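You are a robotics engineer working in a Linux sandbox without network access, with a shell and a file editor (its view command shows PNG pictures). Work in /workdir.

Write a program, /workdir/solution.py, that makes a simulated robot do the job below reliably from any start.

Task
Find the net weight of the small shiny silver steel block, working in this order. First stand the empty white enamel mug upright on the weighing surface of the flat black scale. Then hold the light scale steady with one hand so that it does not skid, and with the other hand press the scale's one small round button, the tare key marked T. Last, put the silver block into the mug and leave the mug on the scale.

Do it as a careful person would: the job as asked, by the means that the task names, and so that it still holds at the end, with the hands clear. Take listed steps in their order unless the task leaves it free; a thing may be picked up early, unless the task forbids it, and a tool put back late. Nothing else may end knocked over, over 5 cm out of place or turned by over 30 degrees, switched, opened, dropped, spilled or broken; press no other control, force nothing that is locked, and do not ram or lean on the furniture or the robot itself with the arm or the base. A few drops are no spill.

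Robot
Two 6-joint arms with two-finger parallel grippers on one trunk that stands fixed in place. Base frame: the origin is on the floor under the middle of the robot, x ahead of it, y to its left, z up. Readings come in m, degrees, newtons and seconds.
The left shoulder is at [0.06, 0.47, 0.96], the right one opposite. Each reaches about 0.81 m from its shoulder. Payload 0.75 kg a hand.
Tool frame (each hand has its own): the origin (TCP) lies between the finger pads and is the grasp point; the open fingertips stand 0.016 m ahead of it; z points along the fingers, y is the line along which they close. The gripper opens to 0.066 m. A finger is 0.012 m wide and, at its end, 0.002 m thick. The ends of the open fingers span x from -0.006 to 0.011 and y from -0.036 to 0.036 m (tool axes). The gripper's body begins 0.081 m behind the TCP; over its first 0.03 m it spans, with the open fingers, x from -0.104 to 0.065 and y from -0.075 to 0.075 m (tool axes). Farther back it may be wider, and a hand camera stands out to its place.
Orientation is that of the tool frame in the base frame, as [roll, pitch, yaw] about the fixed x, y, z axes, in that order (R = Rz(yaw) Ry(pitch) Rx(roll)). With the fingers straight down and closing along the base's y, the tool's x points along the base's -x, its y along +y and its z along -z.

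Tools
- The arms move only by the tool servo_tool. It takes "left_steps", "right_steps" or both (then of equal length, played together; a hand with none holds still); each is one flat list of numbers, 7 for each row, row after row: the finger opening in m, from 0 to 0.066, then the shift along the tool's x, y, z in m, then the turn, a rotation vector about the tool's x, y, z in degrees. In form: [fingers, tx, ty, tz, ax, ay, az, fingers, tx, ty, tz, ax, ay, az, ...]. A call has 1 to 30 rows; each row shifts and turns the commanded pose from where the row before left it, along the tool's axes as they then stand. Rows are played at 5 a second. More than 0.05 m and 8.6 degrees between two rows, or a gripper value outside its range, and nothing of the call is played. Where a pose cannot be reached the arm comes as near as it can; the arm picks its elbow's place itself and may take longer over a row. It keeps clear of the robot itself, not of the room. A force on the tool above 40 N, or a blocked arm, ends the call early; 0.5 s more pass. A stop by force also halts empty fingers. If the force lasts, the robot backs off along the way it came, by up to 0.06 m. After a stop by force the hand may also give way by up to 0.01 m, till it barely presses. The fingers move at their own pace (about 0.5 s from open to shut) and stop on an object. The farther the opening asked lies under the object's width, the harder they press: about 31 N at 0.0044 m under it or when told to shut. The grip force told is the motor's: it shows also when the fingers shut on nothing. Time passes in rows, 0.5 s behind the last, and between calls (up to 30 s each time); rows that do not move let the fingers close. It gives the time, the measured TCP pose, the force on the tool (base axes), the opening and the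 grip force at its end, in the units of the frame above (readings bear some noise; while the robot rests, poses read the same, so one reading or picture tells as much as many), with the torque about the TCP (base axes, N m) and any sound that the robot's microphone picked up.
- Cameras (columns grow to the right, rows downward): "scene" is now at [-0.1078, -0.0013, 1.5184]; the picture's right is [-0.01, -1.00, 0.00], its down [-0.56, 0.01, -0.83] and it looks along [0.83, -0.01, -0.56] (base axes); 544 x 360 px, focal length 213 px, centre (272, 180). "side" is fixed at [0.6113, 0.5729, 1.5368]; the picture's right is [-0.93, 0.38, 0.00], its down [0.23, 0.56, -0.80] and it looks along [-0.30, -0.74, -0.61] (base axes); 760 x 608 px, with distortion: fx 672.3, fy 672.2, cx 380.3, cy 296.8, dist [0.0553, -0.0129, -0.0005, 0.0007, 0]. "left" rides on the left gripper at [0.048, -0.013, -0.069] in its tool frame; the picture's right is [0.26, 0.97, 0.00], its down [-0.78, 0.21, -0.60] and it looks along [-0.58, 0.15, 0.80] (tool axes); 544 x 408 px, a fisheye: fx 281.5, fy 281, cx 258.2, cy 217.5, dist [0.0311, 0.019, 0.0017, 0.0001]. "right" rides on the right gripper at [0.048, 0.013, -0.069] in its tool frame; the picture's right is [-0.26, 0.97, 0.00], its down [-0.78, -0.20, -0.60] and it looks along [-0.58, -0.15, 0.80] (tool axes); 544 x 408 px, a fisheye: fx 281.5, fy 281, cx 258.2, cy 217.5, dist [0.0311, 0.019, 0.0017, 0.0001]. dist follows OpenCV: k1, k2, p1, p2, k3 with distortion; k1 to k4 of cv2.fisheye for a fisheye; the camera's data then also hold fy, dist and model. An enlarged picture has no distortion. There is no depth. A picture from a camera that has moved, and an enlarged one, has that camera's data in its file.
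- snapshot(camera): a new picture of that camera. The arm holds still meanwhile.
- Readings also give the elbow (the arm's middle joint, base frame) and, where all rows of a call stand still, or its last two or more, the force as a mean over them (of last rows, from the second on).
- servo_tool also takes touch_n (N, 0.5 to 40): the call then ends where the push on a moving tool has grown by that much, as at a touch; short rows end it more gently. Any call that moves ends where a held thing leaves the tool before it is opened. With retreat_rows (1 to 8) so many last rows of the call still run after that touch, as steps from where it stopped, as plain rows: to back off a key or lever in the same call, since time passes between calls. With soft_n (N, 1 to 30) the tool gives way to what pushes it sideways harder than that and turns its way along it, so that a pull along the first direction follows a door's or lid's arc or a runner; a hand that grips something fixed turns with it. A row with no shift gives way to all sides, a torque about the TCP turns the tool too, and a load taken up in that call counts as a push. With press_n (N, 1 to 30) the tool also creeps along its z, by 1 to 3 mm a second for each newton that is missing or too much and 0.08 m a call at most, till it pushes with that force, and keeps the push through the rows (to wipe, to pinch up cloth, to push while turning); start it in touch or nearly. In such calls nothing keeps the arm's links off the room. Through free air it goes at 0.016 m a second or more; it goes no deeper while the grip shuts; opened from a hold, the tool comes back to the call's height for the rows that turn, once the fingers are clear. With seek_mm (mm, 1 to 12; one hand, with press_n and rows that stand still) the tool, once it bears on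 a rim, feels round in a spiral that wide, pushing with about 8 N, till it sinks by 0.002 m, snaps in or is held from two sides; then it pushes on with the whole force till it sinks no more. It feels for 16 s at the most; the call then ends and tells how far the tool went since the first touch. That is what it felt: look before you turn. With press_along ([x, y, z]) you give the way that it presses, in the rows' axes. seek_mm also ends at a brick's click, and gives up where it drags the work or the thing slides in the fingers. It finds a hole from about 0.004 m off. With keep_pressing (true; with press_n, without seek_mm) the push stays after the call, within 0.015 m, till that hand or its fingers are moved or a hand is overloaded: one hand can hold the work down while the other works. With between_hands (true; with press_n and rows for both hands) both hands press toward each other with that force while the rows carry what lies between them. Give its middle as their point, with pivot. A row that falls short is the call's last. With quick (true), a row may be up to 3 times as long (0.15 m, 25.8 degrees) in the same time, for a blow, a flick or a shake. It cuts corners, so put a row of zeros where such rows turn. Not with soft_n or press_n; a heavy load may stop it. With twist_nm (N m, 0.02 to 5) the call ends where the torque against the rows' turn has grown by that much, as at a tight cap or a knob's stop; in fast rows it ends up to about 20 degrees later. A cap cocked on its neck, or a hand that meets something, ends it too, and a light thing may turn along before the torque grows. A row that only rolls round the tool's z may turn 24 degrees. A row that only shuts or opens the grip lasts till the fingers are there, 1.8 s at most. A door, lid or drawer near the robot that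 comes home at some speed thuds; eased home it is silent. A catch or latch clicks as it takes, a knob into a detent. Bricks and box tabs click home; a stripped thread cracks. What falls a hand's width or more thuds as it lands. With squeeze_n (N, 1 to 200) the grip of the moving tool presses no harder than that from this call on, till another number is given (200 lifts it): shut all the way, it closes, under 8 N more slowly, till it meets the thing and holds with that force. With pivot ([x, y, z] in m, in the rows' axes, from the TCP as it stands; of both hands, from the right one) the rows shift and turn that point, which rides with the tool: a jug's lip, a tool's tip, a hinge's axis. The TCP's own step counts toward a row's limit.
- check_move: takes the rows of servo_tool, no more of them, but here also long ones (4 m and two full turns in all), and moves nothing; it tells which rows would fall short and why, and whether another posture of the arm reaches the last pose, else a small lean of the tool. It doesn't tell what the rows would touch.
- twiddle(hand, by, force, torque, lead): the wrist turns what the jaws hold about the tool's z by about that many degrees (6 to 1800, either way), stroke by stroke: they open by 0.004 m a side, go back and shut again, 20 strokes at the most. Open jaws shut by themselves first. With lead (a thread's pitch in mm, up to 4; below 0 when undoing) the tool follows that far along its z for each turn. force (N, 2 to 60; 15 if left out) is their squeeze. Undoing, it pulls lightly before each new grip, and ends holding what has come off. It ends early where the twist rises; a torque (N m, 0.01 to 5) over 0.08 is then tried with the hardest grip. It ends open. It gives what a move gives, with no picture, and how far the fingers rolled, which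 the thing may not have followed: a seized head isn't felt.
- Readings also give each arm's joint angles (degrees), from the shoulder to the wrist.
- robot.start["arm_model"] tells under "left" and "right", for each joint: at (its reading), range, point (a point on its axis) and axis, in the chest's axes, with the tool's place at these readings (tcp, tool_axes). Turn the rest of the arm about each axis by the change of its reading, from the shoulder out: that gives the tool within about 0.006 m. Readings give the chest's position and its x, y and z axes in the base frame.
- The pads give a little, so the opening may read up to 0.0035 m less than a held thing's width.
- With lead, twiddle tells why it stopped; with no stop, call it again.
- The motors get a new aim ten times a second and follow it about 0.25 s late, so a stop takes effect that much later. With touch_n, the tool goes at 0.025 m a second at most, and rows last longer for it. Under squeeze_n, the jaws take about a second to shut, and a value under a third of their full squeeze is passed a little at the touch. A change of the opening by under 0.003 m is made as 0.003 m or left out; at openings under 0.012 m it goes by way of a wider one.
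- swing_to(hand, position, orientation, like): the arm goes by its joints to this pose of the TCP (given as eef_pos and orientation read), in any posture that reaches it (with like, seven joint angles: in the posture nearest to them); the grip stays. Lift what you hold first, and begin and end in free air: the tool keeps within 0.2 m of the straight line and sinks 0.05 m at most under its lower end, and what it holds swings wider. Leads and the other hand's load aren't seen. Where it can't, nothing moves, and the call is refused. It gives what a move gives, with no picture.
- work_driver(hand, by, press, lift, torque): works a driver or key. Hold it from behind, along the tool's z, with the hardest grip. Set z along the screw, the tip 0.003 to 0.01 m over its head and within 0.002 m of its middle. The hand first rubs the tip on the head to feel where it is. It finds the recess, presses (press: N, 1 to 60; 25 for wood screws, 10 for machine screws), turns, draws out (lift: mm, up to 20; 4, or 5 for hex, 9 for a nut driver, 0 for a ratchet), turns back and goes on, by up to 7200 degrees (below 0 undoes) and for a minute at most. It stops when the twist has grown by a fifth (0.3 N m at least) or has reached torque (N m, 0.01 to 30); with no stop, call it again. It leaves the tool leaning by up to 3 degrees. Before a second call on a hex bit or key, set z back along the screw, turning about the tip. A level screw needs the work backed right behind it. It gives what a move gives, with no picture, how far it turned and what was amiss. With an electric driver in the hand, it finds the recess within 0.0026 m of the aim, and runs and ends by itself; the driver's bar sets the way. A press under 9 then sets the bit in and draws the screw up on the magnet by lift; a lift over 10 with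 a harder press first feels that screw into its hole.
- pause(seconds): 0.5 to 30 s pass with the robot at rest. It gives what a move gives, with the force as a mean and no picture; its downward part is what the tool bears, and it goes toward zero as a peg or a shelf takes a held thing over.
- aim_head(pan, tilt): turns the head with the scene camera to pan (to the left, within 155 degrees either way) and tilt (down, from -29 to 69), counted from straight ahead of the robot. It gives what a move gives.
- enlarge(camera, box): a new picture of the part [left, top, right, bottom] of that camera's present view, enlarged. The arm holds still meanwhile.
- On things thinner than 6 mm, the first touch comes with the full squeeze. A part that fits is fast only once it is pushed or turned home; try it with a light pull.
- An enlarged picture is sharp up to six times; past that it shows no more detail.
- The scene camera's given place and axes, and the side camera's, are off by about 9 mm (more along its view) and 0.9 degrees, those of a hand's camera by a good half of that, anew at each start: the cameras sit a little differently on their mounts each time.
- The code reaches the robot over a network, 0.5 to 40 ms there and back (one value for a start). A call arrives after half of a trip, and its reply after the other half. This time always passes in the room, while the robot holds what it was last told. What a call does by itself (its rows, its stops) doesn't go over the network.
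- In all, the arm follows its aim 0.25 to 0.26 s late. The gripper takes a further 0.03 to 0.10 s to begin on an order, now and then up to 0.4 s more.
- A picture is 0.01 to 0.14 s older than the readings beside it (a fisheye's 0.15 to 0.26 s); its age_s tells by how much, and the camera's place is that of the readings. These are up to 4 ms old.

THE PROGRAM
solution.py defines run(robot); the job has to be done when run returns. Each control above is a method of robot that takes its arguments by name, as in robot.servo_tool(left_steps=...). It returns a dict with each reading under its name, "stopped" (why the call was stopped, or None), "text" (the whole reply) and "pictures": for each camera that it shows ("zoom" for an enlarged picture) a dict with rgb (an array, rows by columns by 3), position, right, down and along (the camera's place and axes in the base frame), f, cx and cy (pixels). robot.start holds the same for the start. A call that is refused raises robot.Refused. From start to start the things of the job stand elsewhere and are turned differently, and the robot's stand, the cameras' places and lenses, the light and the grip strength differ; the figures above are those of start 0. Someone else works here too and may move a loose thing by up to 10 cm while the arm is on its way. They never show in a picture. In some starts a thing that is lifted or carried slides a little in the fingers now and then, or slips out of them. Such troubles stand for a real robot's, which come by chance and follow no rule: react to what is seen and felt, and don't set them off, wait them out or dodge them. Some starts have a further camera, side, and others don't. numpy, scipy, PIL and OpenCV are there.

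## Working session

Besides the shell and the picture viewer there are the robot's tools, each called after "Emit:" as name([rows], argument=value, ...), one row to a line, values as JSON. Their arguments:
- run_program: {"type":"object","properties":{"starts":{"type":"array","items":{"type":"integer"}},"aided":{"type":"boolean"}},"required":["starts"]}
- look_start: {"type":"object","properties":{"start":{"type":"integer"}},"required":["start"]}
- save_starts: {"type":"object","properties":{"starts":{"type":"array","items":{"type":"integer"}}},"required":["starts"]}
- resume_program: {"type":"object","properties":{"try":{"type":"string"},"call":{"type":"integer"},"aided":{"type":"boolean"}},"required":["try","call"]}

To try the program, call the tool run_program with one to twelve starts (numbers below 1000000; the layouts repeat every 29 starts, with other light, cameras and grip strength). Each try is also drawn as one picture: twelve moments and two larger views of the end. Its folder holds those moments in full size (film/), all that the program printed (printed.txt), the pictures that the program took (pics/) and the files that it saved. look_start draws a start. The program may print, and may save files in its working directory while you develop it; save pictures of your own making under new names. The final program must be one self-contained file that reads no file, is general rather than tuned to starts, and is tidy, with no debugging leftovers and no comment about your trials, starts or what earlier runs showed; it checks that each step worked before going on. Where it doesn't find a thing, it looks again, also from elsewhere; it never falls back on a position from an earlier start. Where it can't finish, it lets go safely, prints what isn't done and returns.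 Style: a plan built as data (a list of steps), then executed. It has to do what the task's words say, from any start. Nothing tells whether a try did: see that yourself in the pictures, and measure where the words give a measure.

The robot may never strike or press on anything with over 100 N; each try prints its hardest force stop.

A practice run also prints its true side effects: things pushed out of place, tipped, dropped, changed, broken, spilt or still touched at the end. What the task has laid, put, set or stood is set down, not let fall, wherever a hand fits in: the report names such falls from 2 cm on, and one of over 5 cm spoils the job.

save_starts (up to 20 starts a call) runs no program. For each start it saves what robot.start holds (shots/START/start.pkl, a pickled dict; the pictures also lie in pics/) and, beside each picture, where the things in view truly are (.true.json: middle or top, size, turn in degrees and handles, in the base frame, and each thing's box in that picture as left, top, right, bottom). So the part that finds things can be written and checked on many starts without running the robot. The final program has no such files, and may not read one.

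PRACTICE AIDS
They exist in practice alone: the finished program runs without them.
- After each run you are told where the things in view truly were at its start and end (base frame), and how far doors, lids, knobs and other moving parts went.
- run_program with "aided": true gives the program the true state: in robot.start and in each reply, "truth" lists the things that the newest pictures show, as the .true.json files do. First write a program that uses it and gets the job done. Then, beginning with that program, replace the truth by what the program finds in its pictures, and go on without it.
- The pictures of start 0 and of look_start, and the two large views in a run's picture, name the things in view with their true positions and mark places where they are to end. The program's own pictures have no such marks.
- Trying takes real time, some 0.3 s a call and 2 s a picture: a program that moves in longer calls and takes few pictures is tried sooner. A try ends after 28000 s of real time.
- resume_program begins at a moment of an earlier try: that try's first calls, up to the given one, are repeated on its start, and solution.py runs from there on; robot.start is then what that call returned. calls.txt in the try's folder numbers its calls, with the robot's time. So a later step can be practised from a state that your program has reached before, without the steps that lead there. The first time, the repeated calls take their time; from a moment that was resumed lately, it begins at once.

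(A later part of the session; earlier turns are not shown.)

Emit:
run_program(starts=[1060,1061,1062,1063,1064,1065,1066,1067,1068,1069,1070,1071])

```text
start 1060: the program ran to its end; ended at 237 s after 172 calls; force stops 0; side effects: none; picture: runs/052_start1060/film.png
truly, at the start (base frame, m): enamel mug middle [0.413, -0.131, 0.94], turned -88.0 degrees; parts scale pan top [0.554, 0.087, 0.918], turned -162.0 degrees; parts scale middle [0.548, 0.104, 0.909], turned -162.0 degrees; parts scale tare button middle [0.469, 0.169, 0.919], slid to -0.0 (shut 0.0, open 0.002); steel spacer block middle [0.368, 0.073, 0.907], turned -171.0 degrees; dial gauge plunger middle [0.6, -0.34, 1.054], slid to -0.0 (shut 0.0, open 0.03)
truly, at the end (base frame, m): enamel mug middle [0.566, 0.073, 0.958], turned -35.0 degrees; parts scale pan top [0.555, 0.089, 0.918], turned -162.0 degrees; parts scale middle [0.549, 0.106, 0.909], turned -162.0 degrees; parts scale tare button middle [0.47, 0.171, 0.919], slid to -0.0 (shut 0.0, open 0.002); steel spacer block middle [0.549, 0.073, 0.929], turned 151.0 degrees; powder coated bracket middle [0.39, 0.5, 0.917], turned 100.0 degrees; tinned lug on a board middle [0.45, -0.42, 0.911], turned -90.0 degrees; gummed carburetor middle [0.47, 0.6, 0.926], turned 105.0 degrees; wire splice with sleeve middle [0.45, -0.6, 0.907], turned 100.0 degrees; dial gauge plunger middle [0.6, -0.34, 1.054], slid to -0.0 (shut 0.0, open 0.03); solder spool middle [0.55, -0.453, 0.914], turned -90.0 degrees; dial gauge stand middle [0.613, -0.34, 0.995], turned -90.0 degrees; finishing rag middle [0.583, 0.314, 0.902], its own corners [[0.663, 0.278, 0.901], [0.659, 0.278, 0.903], [0.51, 0.281, 0.901], [0.507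, 0.284, 0.901]], 55% lying open
truly, parts that move: parts scale tare button slides from 0 (shut) to 2 (open) mm: -0 at the start, -0 to 2 on the way, -0 at the end; dial gauge plunger slides from 0 (shut) to 30 (open) mm: -0 at the start, -0 to -0 on the way, -0 at the end; paint shaker switch turns from 0 (shut) to 50 (open) degrees: -0 at the start, -0 to -0 on the way, -0 at the end; screwdriver drawer slides from 0 (shut) to 328 (open) mm: -0 at the start, -0 to -0 on the way, -0 at the end; tape drawer slides from 0 (shut) to 328 (open) mm: 0 at the start, 0 to 0 on the way, 0 at the end; paint shaker cradle turns from -40 (shut) to 40 (open) degrees: -40 at the start, -40 to -40 on the way, -40 at the end; soldering station dial turns from 0 (shut) to 200 (open) degrees: 0 at the start, 0 to 0 on the way, 0 at the end; ultrasonic cleaner switch turns from 0 (shut) to 50 (open) degrees: -0 at the start, -0 to -0 on the way, -0 at the end
Done; the display shows a net weight of 140 g.

start 1061: the program ran to its end; ended at 264 s after 191 calls; force stops 0; side effects: none; picture: runs/052_start1061/film.png
truly, at the start (base frame, m): enamel mug middle [0.411, -0.184, 0.94], turned -75.0 degrees; parts scale pan top [0.515, 0.079, 0.918], turned 99.0 degrees; parts scale middle [0.533, 0.082, 0.909], turned 99.0 degrees; hydraulic shop press middle [-2.13, -0.57, 0.765], turned 90.0 degrees; parts scale tare button middle [0.609, 0.15, 0.919], slid to -0.0 (shut 0.0, open 0.002); steel spacer block middle [0.388, -0.066, 0.907], turned 157.0 degrees; powder coated bracket middle [0.39, 0.45, 0.917], turned 100.0 degrees; finishing rag middle [0.583, 0.264, 0.902], its own corners [[0.663, 0.228, 0.901], [0.659, 0.228, 0.903], [0.51,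 0.231, 0.901], [0.507, 0.234, 0.901]], 55% lying open
truly, at the end (base frame, m): enamel mug middle [0.506, 0.056, 0.958], turned -118.0 degrees; parts scale pan top [0.515, 0.079, 0.918], turned 99.0 degrees; parts scale middle [0.533, 0.082, 0.909], turned 99.0 degrees; hydraulic shop press middle [-2.13, -0.57, 0.765], turned 90.0 degrees; parts scale tare button middle [0.609, 0.15, 0.919], slid to -0.0 (shut 0.0, open 0.002); steel spacer block middle [0.521, 0.052, 0.942], turned -74.0 degrees; powder coated bracket middle [0.39, 0.45, 0.917], turned 100.0 degrees; tinned lug on a board middle [0.45, -0.47, 0.911], turned -90.0 degrees; gummed carburetor middle [0.47, 0.55, 0.926], turned 105.0 degrees; wire splice with sleeve middle [0.45, -0.65, 0.907], turned 100.0 degrees; dial gauge plunger middle [0.6, -0.39, 1.054], slid to -0.0 (shut 0.0, open 0.03); solder spool middle [0.55, -0.503, 0.914], turned -90.0 degrees; dial gauge stand middle [0.613, -0.39, 0.995], turned -90.0 degrees
truly, parts that move: parts scale tare button slides from 0 (shut) to 2 (open) mm: -0 at the start, -0 to 2 on the way, -0 at the end; dial gauge plunger slides from 0 (shut) to 30 (open) mm: -0 at the start, -0 to -0 on the way, -0 at the end; paint shaker switch turns from 0 (shut) to 50 (open) degrees: -0 at the start, -0 to -0 on the way, -0 at the end; tape drawer slides from 0 (shut) to 328 (open) mm: 0 at the start, 0 to 0 on the way, 0 at the end; paint shaker cradle turns from -40 (shut) to 40 (open) degrees: -40 at the start, -40 to -40 on the way, -40 at the end; screwdriver drawer slides from 0 (shut) to 328 (open) mm: -0 at the start, -0 to -0 on the way, -0 at the end; soldering station dial turns from 0 (shut) to 200 (open) degrees: 0 at the start, 0 to 0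 on the way, 0 at the end; ultrasonic cleaner switch turns from 0 (shut) to 50 (open) degrees: -0 at the start, -0 to -0 on the way, -0 at the end
Done; the display shows a net weight of 140 g.

start 1062: the program ran to its end; ended at 334 s after 226 calls; force stops 0; side effects: none; picture: runs/052_start1062/film.png
truly, at the start (base frame, m): enamel mug middle [0.441, -0.182, 0.94], turned -120.0 degrees; parts scale pan top [0.539, 0.027, 0.918], turned 155.0 degrees; parts scale middle [0.547, 0.043, 0.909], turned 155.0 degrees; hydraulic shop press middle [-2.13, -0.52, 0.765], turned 90.0 degrees; parts scale tare button middle [0.534, 0.144, 0.919], slid to -0.0 (shut 0.0, open 0.002); steel spacer block middle [0.373, 0.083, 0.907], turned -39.0 degrees; dial gauge plunger middle [0.6, -0.34, 1.054], slid to -0.0 (shut 0.0, open 0.03); tinned lug on a board middle [0.45, -0.42, 0.911], turned -90.0 degrees
truly, at the end (base frame, m): enamel mug middle [0.539, 0.006, 0.958], turned -70.0 degrees; parts scale pan top [0.54, 0.027, 0.918], turned 155.0 degrees; parts scale middle [0.548, 0.043, 0.909], turned 155.0 degrees; hydraulic shop press middle [-2.13, -0.52, 0.765], turned 90.0 degrees; parts scale tare button middle [0.534, 0.144, 0.919], slid to -0.0 (shut 0.0, open 0.002); steel spacer block middle [0.554, 0.011, 0.942], turned 148.0 degrees; powder coated bracket middle [0.39, 0.5, 0.917], turned 100.0 degrees; tinned lug on a board middle [0.45, -0.42, 0.911], turned -90.0 degrees; gummed carburetor middle [0.47, 0.6, 0.926], turned 105.0 degrees; wire splice with sleeve middle [0.45, -0.6, 0.907], turned 100.0 degrees; dial gauge plunger middle [0.6, -0.34, 1.054], slid to -0.0 (shut 0.0, open 0.03); solder spool middle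 [0.55, -0.453, 0.914], turned -90.0 degrees; dial gauge stand middle [0.613, -0.34, 0.995], turned -90.0 degrees; finishing rag middle [0.583, 0.314, 0.902], its own corners [[0.663, 0.278, 0.901], [0.659, 0.278, 0.903], [0.51, 0.281, 0.901], [0.507, 0.284, 0.901]], 55% lying open
truly, parts that move: parts scale tare button slides from 0 (shut) to 2 (open) mm: -0 at the start, -0 to 1.1 on the way, -0 at the end; dial gauge plunger slides from 0 (shut) to 30 (open) mm: -0 at the start, -0 to -0 on the way, -0 at the end; paint shaker switch turns from 0 (shut) to 50 (open) degrees: -0 at the start, -0 to -0 on the way, -0 at the end; screwdriver drawer slides from 0 (shut) to 328 (open) mm: -0 at the start, -0 to -0 on the way, -0 at the end; soldering station dial turns from 0 (shut) to 200 (open) degrees: 0 at the start, 0 to 0 on the way, 0 at the end; tape drawer slides from 0 (shut) to 328 (open) mm: 0 at the start, 0 to 0 on the way, 0 at the end; paint shaker cradle turns from -40 (shut) to 40 (open) degrees: -40 at the start, -40 to -40 on the way, -40 at the end; ultrasonic cleaner switch turns from 0 (shut) to 50 (open) degrees: -0 at the start, -0 to -0 on the way, -0 at the end
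Trying to put the block into the mug: the block can't be brought to its place
Done; the display shows a net weight of 140 g.

start 1063: the program ran to its end; ended at 200 s after 136 calls; force stops 0; side effects: none; picture: runs/052_start1063/film.png
truly, at the start (base frame, m): enamel mug middle [0.372, -0.02, 0.94], turned 142.0 degrees; parts scale pan top [0.524, 0.17, 0.918], turned 176.0 degrees; parts scale middle [0.525, 0.188, 0.909], turned 176.0 degrees; hydraulic shop press middle [-2.18, -0.47, 0.765], turned 90.0 degrees; parts scale tare button middle [0.476, 0.278, 0.919], slid to -0.0 (shut 0.0, open 0.002); steel spacer block middle [0.382, 0.159, 0.907], turned -145.0 degrees; wire splice with sleeve middle [0.4, -0.55, 0.907], turned 100.0 degrees; tinned lug on a board middle [0.4, -0.37, 0.911], turned -90.0 degrees; dial gauge plunger middle [0.55, -0.29, 1.054], slid to -0.0 (shut 0.0, open 0.03); solder spool middle [0.5, -0.403, 0.914], turned -90.0 degrees; tapper spindle middle [0.46, -0.81, 1.06], slid to 0.0 (shut 0.0, open 0.012); dial gauge stand middle [0.563, -0.29, 0.995], turned -90.0 degrees; finishing rag middle [0.533, 0.364, 0.902], its own corners [[0.613, 0.328, 0.901], [0.609, 0.328, 0.903], [0.46, 0.331, 0.901], [0.457, 0.334, 0.901]], 55% lying open; powder coated bracket middle [0.34, 0.55, 0.917], turned 100.0 degrees; tapper crank middle [0.46, -0.869, 1.151], turned to 0.0 degrees (shut 0.0, open 4320.0)
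truly, at the end (base frame, m): enamel mug middle [0.513, 0.174, 0.958], turned -165.0 degrees; parts scale pan top [0.525, 0.171, 0.918], turned 176.0 degrees; parts scale middle [0.526, 0.189, 0.909], turned 176.0 degrees; hydraulic shop press middle [-2.18, -0.47, 0.765], turned 90.0 degrees; parts scale tare button middle [0.477, 0.279, 0.919], slid to -0.0 (shut 0.0, open 0.002); steel spacer block middle [0.537, 0.173, 0.929], turned -44.0 degrees; powder coated bracket middle [0.34, 0.55, 0.917], turned 100.0 degrees; wire splice with sleeve middle [0.4, -0.55, 0.907], turned 100.0 degrees; tinned lug on a board middle [0.4, -0.37, 0.911], turned -90.0 degrees; gummed carburetor middle [0.42, 0.65, 0.926], turned 105.0 degrees; solder spool middle [0.5, -0.403, 0.914], turned -90.0 degrees; dial gauge plunger middle [0.55, -0.29, 1.054], slid to -0.0 (shut 0.0, open 0.03); finishing rag middle [0.533, 0.364, 0.902], its own corners [[0.613, 0.328, 0.901], [0.609, 0.328, 0.903], [0.46, 0.331, 0.901], [0.457, 0.334, 0.901]], 55% lying open; tapper spindle middle [0.46, -0.81, 1.06], slid to 0.0 (shut 0.0, open 0.012); dial gauge stand middle [0.563, -0.29, 0.995], turned -90.0 degrees; tapper crank middle [0.46, -0.869, 1.151], turned to 0.0 degrees (shut 0.0, open 4320.0)
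truly, parts that move: parts scale tare button slides from 0 (shut) to 2 (open) mm: -0 at the start, -0 to 2 on the way, -0 at the end; dial gauge plunger slides from 0 (shut) to 30 (open) mm: -0 at the start, -0 to -0 on the way, -0 at the end; tapper spindle slides from 0 (shut) to 12 (open) mm: 0 at the start, 0 to 0 on the way, 0 at the end; tapper crank turns from 0 (shut) to 4320 (open) degrees: 0 at the start, 0 to 0 on the way, 0 at the end; paint shaker switch turns from 0 (shut) to 50 (open) degrees: -0 at the start, -0 to -0 on the way, -0 at the end; paint shaker cradle turns from -40 (shut) to 40 (open) degrees: -40 at the start, -40 to -40 on the way, -40 at the end; ultrasonic cleaner switch turns from 0 (shut) to 50 (open) degrees: -0 at the start, -0 to -0 on the way, -0 at the end; tape drawer slides from 0 (shut) to 328 (open) mm: 0 at the start, 0 to 0 on the way, 0 at the end
Done; the display shows a net weight of 140 g.

start 1064: the program ran to its end; ended at 237 s after 173 calls; force stops 0; side effects: none; picture: runs/052_start1064/film.png
truly, at the start (base frame, m): enamel mug middle [0.348, -0.019, 0.94], turned -170.0 degrees; parts scale pan top [0.503, 0.217, 0.918], turned 11.0 degrees; parts scale middle [0.506, 0.199, 0.909], turned 11.0 degrees; hydraulic shop press middle [-2.18, -0.47, 0.765], turned 90.0 degrees; parts scale tare button middle [0.577, 0.125, 0.919], slid to -0.0 (shut 0.0, open 0.002); steel spacer block middle [0.344, 0.098, 0.907], turned 107.0 degrees; wire splice with sleeve middle [0.4, -0.55, 0.907], turned 100.0 degrees; tinned lug on a board middle [0.4, -0.37, 0.911], turned -90.0 degrees; dial gauge plunger middle [0.55, -0.29, 1.054], slid to -0.0 (shut 0.0, open 0.03); solder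 spool middle [0.5, -0.403, 0.914], turned -90.0 degrees; dial gauge stand middle [0.563, -0.29, 0.995], turned -90.0 degrees; finishing rag middle [0.533, 0.364, 0.902], its own corners [[0.613, 0.328, 0.901], [0.609, 0.328, 0.903], [0.46, 0.331, 0.901], [0.457, 0.334, 0.901]], 55% lying open; paint shaker switch middle [0.654, 0.11, 0.929], turned to -0.0 degrees (shut 0.0, open 50.0); tapper crank middle [0.46, -0.869, 1.151], turned to 0.0 degrees (shut 0.0, open 4320.0); powder coated bracket middle [0.34, 0.55, 0.917], turned 100.0 degrees
truly, at the end (base frame, m): enamel mug middle [0.476, 0.232, 0.958], turned 164.0 degrees; parts scale pan top [0.503, 0.217, 0.918], turned 11.0 degrees; parts scale middle [0.506, 0.199, 0.909], turned 11.0 degrees; hydraulic shop press middle [-2.18, -0.47, 0.765], turned 90.0 degrees; parts scale tare button middle [0.577, 0.125, 0.919], slid to -0.0 (shut 0.0, open 0.002); steel spacer block middle [0.49, 0.229, 0.929], turned 150.0 degrees; powder coated bracket middle [0.34, 0.55, 0.917], turned 100.0 degrees; wire splice with sleeve middle [0.4, -0.55, 0.907], turned 100.0 degrees; tinned lug on a board middle [0.4, -0.37, 0.911], turned -90.0 degrees; gummed carburetor middle [0.42, 0.65, 0.926], turned 105.0 degrees; solder spool middle [0.5, -0.403, 0.914], turned -90.0 degrees; dial gauge plunger middle [0.55, -0.29, 1.054], slid to -0.0 (shut 0.0, open 0.03); finishing rag middle [0.533, 0.364, 0.902], its own corners [[0.613, 0.328, 0.901], [0.609, 0.328, 0.903], [0.46, 0.331, 0.901], [0.457, 0.334, 0.901]], 55% lying open; tapper spindle middle [0.46, -0.81, 1.06], slid to 0.0 (shut 0.0, open 0.012); dial gauge stand middle [0.563, -0.29, 0.995], turned -90.0 degrees
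truly, parts that move: parts scale tare button slides from 0 (shut) to 2 (open) mm: -0 at the start, -0 to 2 on the way, -0 at the end; dial gauge plunger slides from 0 (shut) to 30 (open) mm: -0 at the start, -0 to -0 on the way, -0 at the end; paint shaker switch turns from 0 (shut) to 50 (open) degrees: -0 at the start, -0 to -0 on the way, -0 at the end; tapper crank turns from 0 (shut) to 4320 (open) degrees: 0 at the start, 0 to 0 on the way, 0 at the end; paint shaker cradle turns from -40 (shut) to 40 (open) degrees: -40 at the start, -40 to -40 on the way, -40 at the end; tape drawer slides from 0 (shut) to 328 (open) mm: 0 at the start, 0 to 0 on the way, 0 at the end; ultrasonic cleaner switch turns from 0 (shut) to 50 (open) degrees: -0 at the start, -0 to -0 on the way, -0 at the end; screwdriver drawer slides from 0 (shut) to 328 (open) mm: -0 at the start, -0 to -0 on the way, -0 at the end
Done; the display shows a net weight of 140 g.

start 1065: the program ran to its end; ended at 266 s after 189 calls; force stops 0; side effects: none; picture: runs/052_start1065/film.png
truly, at the start (base frame, m): enamel mug middle [0.345, -0.133, 0.94], turned 134.0 degrees; parts scale pan top [0.498, 0.136, 0.918], turned 73.0 degrees; parts scale middle [0.515, 0.131, 0.909], turned 73.0 degrees; parts scale tare button middle [0.613, 0.158, 0.919], slid to -0.0 (shut 0.0, open 0.002); steel spacer block middle [0.32, 0.136, 0.907], turned -60.0 degrees; tinned lug on a board middle [0.4, -0.42, 0.911], turned -90.0 degrees; wire splice with sleeve middle [0.4, -0.6, 0.907], turned 100.0 degrees; dial gauge plunger middle [0.55, -0.34, 1.054], slid to -0.0 (shut 0.0, open 0.03); solder spool middle [0.5, -0.453, 0.914], turned -90.0 degrees; dial gauge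 stand middle [0.563, -0.34, 0.995], turned -90.0 degrees; finishing rag middle [0.533, 0.314, 0.902], its own corners [[0.613, 0.278, 0.901], [0.609, 0.278, 0.903], [0.46, 0.281, 0.901], [0.457, 0.284, 0.901]], 55% lying open; powder coated bracket middle [0.34, 0.5, 0.917], turned 100.0 degrees; tapper spindle middle [0.46, -0.86, 1.06], slid to 0.0 (shut 0.0, open 0.012); paint shaker switch middle [0.654, 0.06, 0.929], turned to -0.0 degrees (shut 0.0, open 50.0); tape drawer middle [0.476, 0.252, 0.765], slid to 0.0 (shut 0.0, open 0.328)
truly, at the end (base frame, m): enamel mug middle [0.471, 0.141, 0.958], turned 131.0 degrees; parts scale pan top [0.498, 0.136, 0.918], turned 73.0 degrees; parts scale middle [0.515, 0.131, 0.909], turned 73.0 degrees; parts scale tare button middle [0.613, 0.158, 0.919], slid to -0.0 (shut 0.0, open 0.002); steel spacer block middle [0.485, 0.12, 0.929], turned -42.0 degrees; powder coated bracket middle [0.34, 0.5, 0.917], turned 100.0 degrees; tinned lug on a board middle [0.4, -0.42, 0.911], turned -90.0 degrees; gummed carburetor middle [0.42, 0.6, 0.926], turned 105.0 degrees; wire splice with sleeve middle [0.4, -0.6, 0.907], turned 100.0 degrees; dial gauge plunger middle [0.55, -0.34, 1.054], slid to -0.0 (shut 0.0, open 0.03); solder spool middle [0.5, -0.453, 0.914], turned -90.0 degrees; dial gauge stand middle [0.563, -0.34, 0.995], turned -90.0 degrees; finishing rag middle [0.533, 0.314, 0.902], its own corners [[0.613, 0.278, 0.901], [0.609, 0.278, 0.903], [0.46, 0.281, 0.901], [0.457, 0.284, 0.901]], 55% lying open
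truly, parts that move: parts scale tare button slides from 0 (shut) to 2 (open) mm: -0 at the start, -0 to 1.9 on the way, -0 at the end; dial gauge plunger slides from 0 (shut) to 30 (open) mm: -0 at the start, -0 to -0 on the way, -0 at the end; tapper spindle slides from 0 (shut) to 12 (open) mm: 0 at the start, 0 to 0 on the way, 0 at the end; paint shaker switch turns from 0 (shut) to 50 (open) degrees: -0 at the start, -0 to -0 on the way, -0 at the end; tape drawer slides from 0 (shut) to 328 (open) mm: 0 at the start, 0 to 0 on the way, 0 at the end; paint shaker cradle turns from -40 (shut) to 40 (open) degrees: -40 at the start, -40 to -40 on the way, -40 at the end; screwdriver drawer slides from 0 (shut) to 328 (open) mm: -0 at the start, -0 to -0 on the way, -0 at the end; soldering station dial turns from 0 (shut) to 200 (open) degrees: 0 at the start, 0 to 0 on the way, 0 at the end
Done; the display shows a net weight of 140 g.

start 1066: the program ran to its end; ended at 270 s after 190 calls; force stops 0; side effects: none; picture: runs/052_start1066/film.png
truly, at the start (base frame, m): enamel mug middle [0.396, -0.15, 0.94], turned -138.0 degrees; parts scale pan top [0.43, 0.121, 0.918], turned -88.0 degrees; parts scale middle [0.412, 0.12, 0.909], turned -88.0 degrees; hydraulic shop press middle [-2.18, -0.571, 0.765], turned 90.0 degrees; parts scale tare button middle [0.328, 0.062, 0.919], slid to -0.0 (shut 0.0, open 0.002); steel spacer block middle [0.335, -0.014, 0.907], turned 53.0 degrees; finishing rag middle [0.533, 0.264, 0.902], its own corners [[0.613, 0.229, 0.901], [0.609, 0.229, 0.903], [0.46, 0.231, 0.901], [0.457, 0.234, 0.901]], 55% lying open; dial gauge plunger middle [0.55, -0.39, 1.054], slid to -0.0 (shut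 0.0, open 0.03); powder coated bracket middle [0.34, 0.45, 0.917], turned 100.0 degrees
truly, at the end (base frame, m): enamel mug middle [0.423, 0.126, 0.958], turned 135.0 degrees; parts scale pan top [0.43, 0.121, 0.918], turned -88.0 degrees; parts scale middle [0.412, 0.12, 0.909], turned -88.0 degrees; hydraulic shop press middle [-2.18, -0.571, 0.765], turned 90.0 degrees; parts scale tare button middle [0.328, 0.062, 0.919], slid to -0.0 (shut 0.0, open 0.002); steel spacer block middle [0.438, 0.112, 0.929], turned 140.0 degrees; powder coated bracket middle [0.34, 0.45, 0.917], turned 100.0 degrees; tinned lug on a board middle [0.4, -0.47, 0.911], turned -90.0 degrees; gummed carburetor middle [0.42, 0.55, 0.926], turned 105.0 degrees; dial gauge plunger middle [0.55, -0.39, 1.054], slid to -0.0 (shut 0.0, open 0.03); wire splice with sleeve middle [0.4, -0.65, 0.907], turned 100.0 degrees; solder spool middle [0.5, -0.502, 0.914], turned -90.0 degrees; dial gauge stand middle [0.563, -0.39, 0.995], turned -90.0 degrees; finishing rag middle [0.533, 0.264, 0.902], its own corners [[0.613, 0.229, 0.901], [0.609, 0.229, 0.903], [0.46, 0.231, 0.901], [0.457, 0.234, 0.901]], 55% lying open; rusty coat hook middle [0.4, 0.8, 0.919], turned 110.0 degrees
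truly, parts that move: parts scale tare button slides from 0 (shut) to 2 (open) mm: -0 at the start, -0 to 1.2 on the way, -0 at the end; dial gauge plunger slides from 0 (shut) to 30 (open) mm: -0 at the start, -0 to -0 on the way, -0 at the end; paint shaker switch turns from 0 (shut) to 50 (open) degrees: -0 at the start, -0 to -0 on the way, -0 at the end; tape drawer slides from 0 (shut) to 328 (open) mm: 0 at the start, 0 to 0 on the way, 0 at the end; paint shaker cradle turns from -40 (shut) to 40 (open) degrees: -40 at the start, -40 to -40 on the way, -40 at the end; ultrasonic cleaner switch turns from 0 (shut) to 50 (open) degrees: -0 at the start, -0 to -0 on the way, -0 at the end; screwdriver drawer slides from 0 (shut) to 328 (open) mm: -0 at the start, -0 to -0 on the way, -0 at the end; soldering station dial turns from 0 (shut) to 200 (open) degrees: 0 at the start, 0 to 0 on the way, 0 at the end
Trying to stand the mug on the scale: the mug is not where it was
Done; the display shows a net weight of 140 g.

start 1067: the program ran to its end; ended at 283 s after 210 calls; force stops 0; side effects: none; picture: runs/052_start1067/film.png
truly, at the start (base frame, m): enamel mug middle [0.4, -0.243, 0.94], turned -142.0 degrees; parts scale pan top [0.531, 0.067, 0.918], turned -95.0 degrees; parts scale middle [0.513, 0.069, 0.909], turned -95.0 degrees; parts scale tare button middle [0.422, 0.023, 0.919], slid to -0.0 (shut 0.0, open 0.002); steel spacer block middle [0.303, -0.13, 0.907], turned -23.0 degrees; gummed carburetor middle [0.42, 0.5, 0.926], turned 105.0 degrees; powder coated bracket middle [0.34, 0.4, 0.917], turned 100.0 degrees; dial gauge plunger middle [0.55, -0.44, 1.054], slid to -0.0 (shut 0.0, open 0.03);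 rusty coat hook middle [0.4, 0.75, 0.919], turned 110.0 degrees; soldering iron lead middle [0.624, -0.294, 0.906]; finishing rag middle [0.533, 0.214, 0.902], its own corners [[0.613, 0.179, 0.901], [0.609, 0.179, 0.903], [0.46, 0.181, 0.901], [0.457, 0.184, 0.901]], 55% lying open; dial gauge stand middle [0.563, -0.44, 0.995], turned -90.0 degrees; tinned lug on a board middle [0.4, -0.52, 0.911], turned -90.0 degrees; paint shaker switch middle [0.654, -0.04, 0.929], turned to -0.0 degrees (shut 0.0, open 50.0)
truly, at the end (base frame, m): enamel mug middle [0.524, 0.075, 0.958], turned 142.0 degrees; parts scale pan top [0.531, 0.067, 0.918], turned -95.0 degrees; parts scale middle [0.513, 0.069, 0.909], turned -95.0 degrees; parts scale tare button middle [0.422, 0.023, 0.919], slid to -0.0 (shut 0.0, open 0.002); steel spacer block middle [0.542, 0.071, 0.942], turned 64.0 degrees; powder coated bracket middle [0.34, 0.4, 0.917], turned 100.0 degrees; gummed carburetor middle [0.42, 0.5, 0.926], turned 105.0 degrees; tinned lug on a board middle [0.4, -0.52, 0.911], turned -90.0 degrees; dial gauge plunger middle [0.55, -0.44, 1.054], slid to -0.0 (shut 0.0, open 0.03); solder spool middle [0.5, -0.552, 0.914], turned -90.0 degrees; wire splice with sleeve middle [0.4, -0.7, 0.907], turned 100.0 degrees; dial gauge stand middle [0.563, -0.44, 0.995], turned -90.0 degrees; rusty coat hook middle [0.4, 0.75, 0.919], turned 110.0 degrees
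truly, parts that move: parts scale tare button slides from 0 (shut) to 2 (open) mm: -0 at the start, -0 to 1.6 on the way, -0 at the end; dial gauge plunger slides from 0 (shut) to 30 (open) mm: -0 at the start, -0 to -0 on the way, -0 at the end; paint shaker switch turns from 0 (shut) to 50 (open) degrees: -0 at the start, -0 to -0 on the way, -0 at the end; paint shaker cradle turns from -40 (shut) to 40 (open) degrees: -40 at the start, -40 to -40 on the way, -40 at the end; tape drawer slides from 0 (shut) to 328 (open) mm: 0 at the start, 0 to 0 on the way, 0 at the end; ultrasonic cleaner switch turns from 0 (shut) to 50 (open) degrees: -0 at the start, -0 to -0 on the way, -0 at the end; screwdriver drawer slides from 0 (shut) to 328 (open) mm: -0 at the start, -0 to -0 on the way, -0 at the end; soldering station dial turns from 0 (shut) to 200 (open) degrees: 0 at the start, 0 to 0 on the way, 0 at the end
Done; the display shows a net weight of 140 g.

start 1068: the program ran to its end; ended at 235 s after 172 calls; force stops 0; side effects: none; picture: runs/052_start1068/film.png
truly, at the start (base frame, m): enamel mug middle [0.506, -0.138, 0.94], turned -115.0 degrees; parts scale pan top [0.617, 0.098, 0.918], turned -114.0 degrees; parts scale middle [0.6, 0.105, 0.909], turned -114.0 degrees; parts scale tare button middle [0.499, 0.089, 0.919], slid to -0.0 (shut 0.0, open 0.002); steel spacer block middle [0.396, 0.096, 0.907], turned 175.0 degrees; dial gauge plunger middle [0.65, -0.29, 1.054], slid to -0.0 (shut 0.0, open 0.03); tinned lug on a board middle [0.5, -0.37, 0.911], turned -90.0 degrees
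truly, at the end (base frame, m): enamel mug middle [0.601, 0.1, 0.958], turned -102.0 degrees; parts scale pan top [0.617, 0.098, 0.918], turned -114.0 degrees; parts scale middle [0.6, 0.105, 0.909], turned -114.0 degrees; parts scale tare button middle [0.499, 0.089, 0.919], slid to -0.0 (shut 0.0, open 0.002); steel spacer block middle [0.62, 0.106, 0.942], turned -37.0 degrees; powder coated bracket middle [0.44, 0.55, 0.917], turned 100.0 degrees; wire splice with sleeve middle [0.5, -0.55, 0.907], turned 100.0 degrees; tinned lug on a board middle [0.5, -0.37, 0.911], turned -90.0 degrees; gummed carburetor middle [0.52, 0.65, 0.926], turned 105.0 degrees; solder spool middle [0.6, -0.403, 0.914], turned -90.0 degrees; dial gauge plunger middle [0.65, -0.29, 1.054], slid to -0.0 (shut 0.0, open 0.03)
truly, parts that move: parts scale tare button slides from 0 (shut) to 2 (open) mm: -0 at the start, -0 to 1.6 on the way, -0 at the end; dial gauge plunger slides from 0 (shut) to 30 (open) mm: -0 at the start, -0 to -0 on the way, -0 at the end; paint shaker switch turns from 0 (shut) to 50 (open) degrees: -0 at the start, -0 to -0 on the way, -0 at the end; screwdriver drawer slides from 0 (shut) to 328 (open) mm: -0 at the start, -0 to -0 on the way, -0 at the end; soldering station dial turns from 0 (shut) to 200 (open) degrees: 0 at the start, 0 to 0 on the way, 0 at the end; tape drawer slides from 0 (shut) to 328 (open) mm: 0 at the start, 0 to 0 on the way, 0 at the end; paint shaker cradle turns from -40 (shut) to 40 (open) degrees: -40 at the start, -40 to -40 on the way, -40 at the end; ultrasonic cleaner switch turns from 0 (shut) to 50 (open) degrees: -0 at the start, -0 to -0 on the way, -0 at the end
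Done; the display shows a net weight of 140 g.

start 1069: the program ran to its end; ended at 271 s after 176 calls; force stops 0; side effects: none; picture: runs/052_start1069/film.png
truly, at the start (base frame, m): enamel mug middle [0.463, -0.072, 0.94], turned -11.0 degrees; parts scale pan top [0.607, 0.127, 0.918], turned 180.0 degrees; parts scale middle [0.607, 0.145, 0.909], turned 180.0 degrees; parts scale tare button middle [0.552, 0.231, 0.919], slid to -0.0 (shut 0.0, open 0.002); steel spacer block middle [0.418, 0.086, 0.907], turned 156.0 degrees; tinned lug on a board middle [0.45, -0.42, 0.911], turned -90.0 degrees; wire splice with sleeve middle [0.45, -0.6, 0.907], turned 100.0 degrees; dial gauge plunger middle [0.6, -0.34, 1.054], slid to -0.0 (shut 0.0, open 0.03); solder spool middle [0.55, -0.453, 0.914], turned -90.0 degrees; finishing rag middle [0.583, 0.314, 0.902], its own corners [[0.663, 0.278, 0.901], [0.659, 0.278, 0.903], [0.51, 0.281, 0.901], [0.507, 0.284, 0.901]], 55% lying open; dial gauge stand middle [0.613, -0.34, 0.995], turned -90.0 degrees; powder coated bracket middle [0.39, 0.5, 0.917], turned 100.0 degrees
truly, at the end (base frame, m): enamel mug middle [0.615, 0.114, 0.958], turned -29.0 degrees; parts scale pan top [0.608, 0.13, 0.918], turned 179.0 degrees; parts scale middle [0.608, 0.148, 0.909], turned 179.0 degrees; parts scale tare button middle [0.554, 0.234, 0.919], slid to -0.0 (shut 0.0, open 0.002); steel spacer block middle [0.62, 0.11, 0.942], turned -31.0 degrees; powder coated bracket middle [0.39, 0.5, 0.917], turned 100.0 degrees; tinned lug on a board middle [0.45, -0.42, 0.911], turned -90.0 degrees; gummed carburetor middle [0.47, 0.6, 0.926], turned 105.0 degrees; wire splice with sleeve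 middle [0.45, -0.6, 0.907], turned 100.0 degrees; dial gauge plunger middle [0.6, -0.34, 1.054], slid to -0.0 (shut 0.0, open 0.03); solder spool middle [0.55, -0.453, 0.914], turned -90.0 degrees; dial gauge stand middle [0.613, -0.34, 0.995], turned -90.0 degrees; finishing rag middle [0.583, 0.314, 0.902], its own corners [[0.663, 0.278, 0.901], [0.659, 0.278, 0.903], [0.51, 0.281, 0.901], [0.507, 0.284, 0.901]], 55% lying open
truly, parts that move: parts scale tare button slides from 0 (shut) to 2 (open) mm: -0 at the start, -0 to 1.2 on the way, -0 at the end; dial gauge plunger slides from 0 (shut) to 30 (open) mm: -0 at the start, -0 to -0 on the way, -0 at the end; paint shaker switch turns from 0 (shut) to 50 (open) degrees: -0 at the start, -0 to -0 on the way, -0 at the end; screwdriver drawer slides from 0 (shut) to 328 (open) mm: -0 at the start, -0 to -0 on the way, -0 at the end; soldering station dial turns from 0 (shut) to 200 (open) degrees: 0 at the start, 0 to 0 on the way, 0 at the end; paint shaker cradle turns from -40 (shut) to 40 (open) degrees: -40 at the start, -40 to -40 on the way, -40 at the end; ultrasonic cleaner switch turns from 0 (shut) to 50 (open) degrees: -0 at the start, -0 to -0 on the way, -0 at the end; tape drawer slides from 0 (shut) to 328 (open) mm: 0 at the start, 0 to 0 on the way, 0 at the end
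Trying to stand the mug on the scale: the mug is not where it was
Trying to put the block into the mug: the left arm was stopped: stopped in row 5 (left hand): the held thing left the tool; the commanded pose is now the measured one
Done; the display shows a net weight of 140 g.

start 1070: the program ran to its end; ended at 310 s after 220 calls; force stops 0; side effects: none; picture: runs/052_start1070/film.png
truly, at the start (base frame, m): enamel mug middle [0.384, -0.086, 0.94], turned -14.0 degrees; parts scale pan top [0.496, 0.104, 0.918], turned 86.0 degrees; parts scale middle [0.514, 0.103, 0.909], turned 86.0 degrees; parts scale tare button middle [0.604, 0.152, 0.919], slid to -0.0 (shut 0.0, open 0.002); steel spacer block middle [0.315, 0.171, 0.907], turned -144.0 degrees; finishing rag middle [0.533, 0.314, 0.902], its own corners [[0.613, 0.278, 0.901], [0.609, 0.278, 0.903], [0.46, 0.281, 0.901], [0.457, 0.284, 0.901]], 55% lying open; powder coated bracket middle [0.34, 0.5, 0.917], turned 100.0 degrees; tinned lug on a board middle [0.4, -0.42, 0.911], turned -90.0 degrees; soldering iron lead middle [0.624, -0.194, 0.906]; dial gauge stand middle [0.563, -0.34, 0.995], turned -90.0 degrees; tape drawer middle [0.476, 0.252, 0.765], slid to 0.0 (shut 0.0, open 0.328)
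truly, at the end (base frame, m): enamel mug middle [0.479, 0.079, 0.958], turned -73.0 degrees; parts scale pan top [0.496, 0.104, 0.918], turned 86.0 degrees; parts scale middle [0.514, 0.103, 0.909], turned 86.0 degrees; parts scale tare button middle [0.604, 0.152, 0.919], slid to -0.0 (shut 0.0, open 0.002); steel spacer block middle [0.484, 0.08, 0.943], turned -50.0 degrees; powder coated bracket middle [0.34, 0.5, 0.917], turned 100.0 degrees; tinned lug on a board middle [0.4, -0.42, 0.911], turned -90.0 degrees; gummed carburetor middle [0.42, 0.6, 0.926], turned 105.0 degrees; wire splice with sleeve middle [0.4, -0.6, 0.907], turned 100.0 degrees; dial gauge plunger middle [0.55, -0.34, 1.054], slid to -0.0 (shut 0.0, open 0.03); solder spool middle [0.5, -0.453, 0.914], turned -90.0 degrees; dial gauge stand middle [0.563, -0.34, 0.995], turned -90.0 degrees; finishing rag middle [0.533, 0.314, 0.902], its own corners [[0.613, 0.278, 0.901], [0.609, 0.278, 0.903], [0.46, 0.281, 0.901], [0.457, 0.284, 0.901]], 55% lying open
truly, parts that move: parts scale tare button slides from 0 (shut) to 2 (open) mm: -0 at the start, -0 to 1 on the way, -0 at the end; tape drawer slides from 0 (shut) to 328 (open) mm: 0 at the start, 0 to 0 on the way, 0 at the end; dial gauge plunger slides from 0 (shut) to 30 (open) mm: -0 at the start, -0 to -0 on the way, -0 at the end; paint shaker switch turns from 0 (shut) to 50 (open) degrees: -0 at the start, -0 to -0 on the way, -0 at the end; paint shaker cradle turns from -40 (shut) to 40 (open) degrees: -40 at the start, -40 to -40 on the way, -40 at the end; ultrasonic cleaner switch turns from 0 (shut) to 50 (open) degrees: -0 at the start, -0 to -0 on the way, -0 at the end; screwdriver drawer slides from 0 (shut) to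 328 (open) mm: 0 at the start, 0 to 0 on the way, 0 at the end; soldering station dial turns from 0 (shut) to 200 (open) degrees: 0 at the start, 0 to 0 on the way, 0 at the end
Trying to hold the scale and press its tare key: the mug has been moved
Done; the display shows a net weight of 140 g.

start 1071: the program ran to its end; ended at 267 s after 197 calls; force stops 0; side effects: none; picture: runs/052_start1071/film.png
truly, at the start (base frame, m): enamel mug middle [0.391, -0.147, 0.94], turned 148.0 degrees; parts scale pan top [0.472, 0.091, 0.918], turned 67.0 degrees; parts scale middle [0.489, 0.084, 0.909], turned 67.0 degrees; parts scale tare button middle [0.59, 0.101, 0.919], slid to -0.0 (shut 0.0, open 0.002); steel spacer block middle [0.324, 0.03, 0.907], turned 83.0 degrees; finishing rag middle [0.533, 0.264, 0.902], its own corners [[0.613, 0.228, 0.901], [0.609, 0.228, 0.903], [0.46, 0.231, 0.901], [0.457, 0.234, 0.901]], 55% lying open; powder coated bracket middle [0.34, 0.45, 0.917], turned 100.0 degrees
truly, at the end (base frame, m): enamel mug middle [0.454, 0.096, 0.958], turned 162.0 degrees; parts scale pan top [0.472, 0.091, 0.918], turned 67.0 degrees; parts scale middle [0.489, 0.084, 0.909], turned 67.0 degrees; parts scale tare button middle [0.59, 0.101, 0.919], slid to -0.0 (shut 0.0, open 0.002); steel spacer block middle [0.478, 0.083, 0.929], turned 136.0 degrees; powder coated bracket middle [0.34, 0.45, 0.917], turned 100.0 degrees; tinned lug on a board middle [0.4, -0.47, 0.911], turned -90.0 degrees; gummed carburetor middle [0.42, 0.55, 0.926], turned 105.0 degrees; dial gauge plunger middle [0.55, -0.39, 1.054], slid to -0.0 (shut 0.0, open 0.03); wire splice with sleeve middle [0.4, -0.65, 0.907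], turned 100.0 degrees; solder spool middle [0.5, -0.503, 0.914], turned -90.0 degrees; dial gauge stand middle [0.563, -0.39, 0.995], turned -90.0 degrees; finishing rag middle [0.533, 0.264, 0.902], its own corners [[0.613, 0.228, 0.901], [0.609, 0.228, 0.903], [0.46, 0.231, 0.901], [0.457, 0.234, 0.901]], 55% lying open; rusty coat hook middle [0.4, 0.8, 0.919], turned 110.0 degrees
truly, parts that move: parts scale tare button slides from 0 (shut) to 2 (open) mm: -0 at the start, -0 to 2 on the way, -0 at the end; dial gauge plunger slides from 0 (shut) to 30 (open) mm: -0 at the start, -0 to -0 on the way, -0 at the end; paint shaker switch turns from 0 (shut) to 50 (open) degrees: -0 at the start, -0 to -0 on the way, -0 at the end; tape drawer slides from 0 (shut) to 328 (open) mm: 0 at the start, 0 to 0 on the way, 0 at the end; paint shaker cradle turns from -40 (shut) to 40 (open) degrees: -40 at the start, -40 to -40 on the way, -40 at the end; screwdriver drawer slides from 0 (shut) to 328 (open) mm: -0 at the start, -0 to -0 on the way, -0 at the end; soldering station dial turns from 0 (shut) to 200 (open) degrees: 0 at the start, 0 to 0 on the way, 0 at the end; ultrasonic cleaner switch turns from 0 (shut) to 50 (open) degrees: -0 at the start, -0 to -0 on the way, -0 at the end
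Done; the display shows a net weight of 140 g.
```

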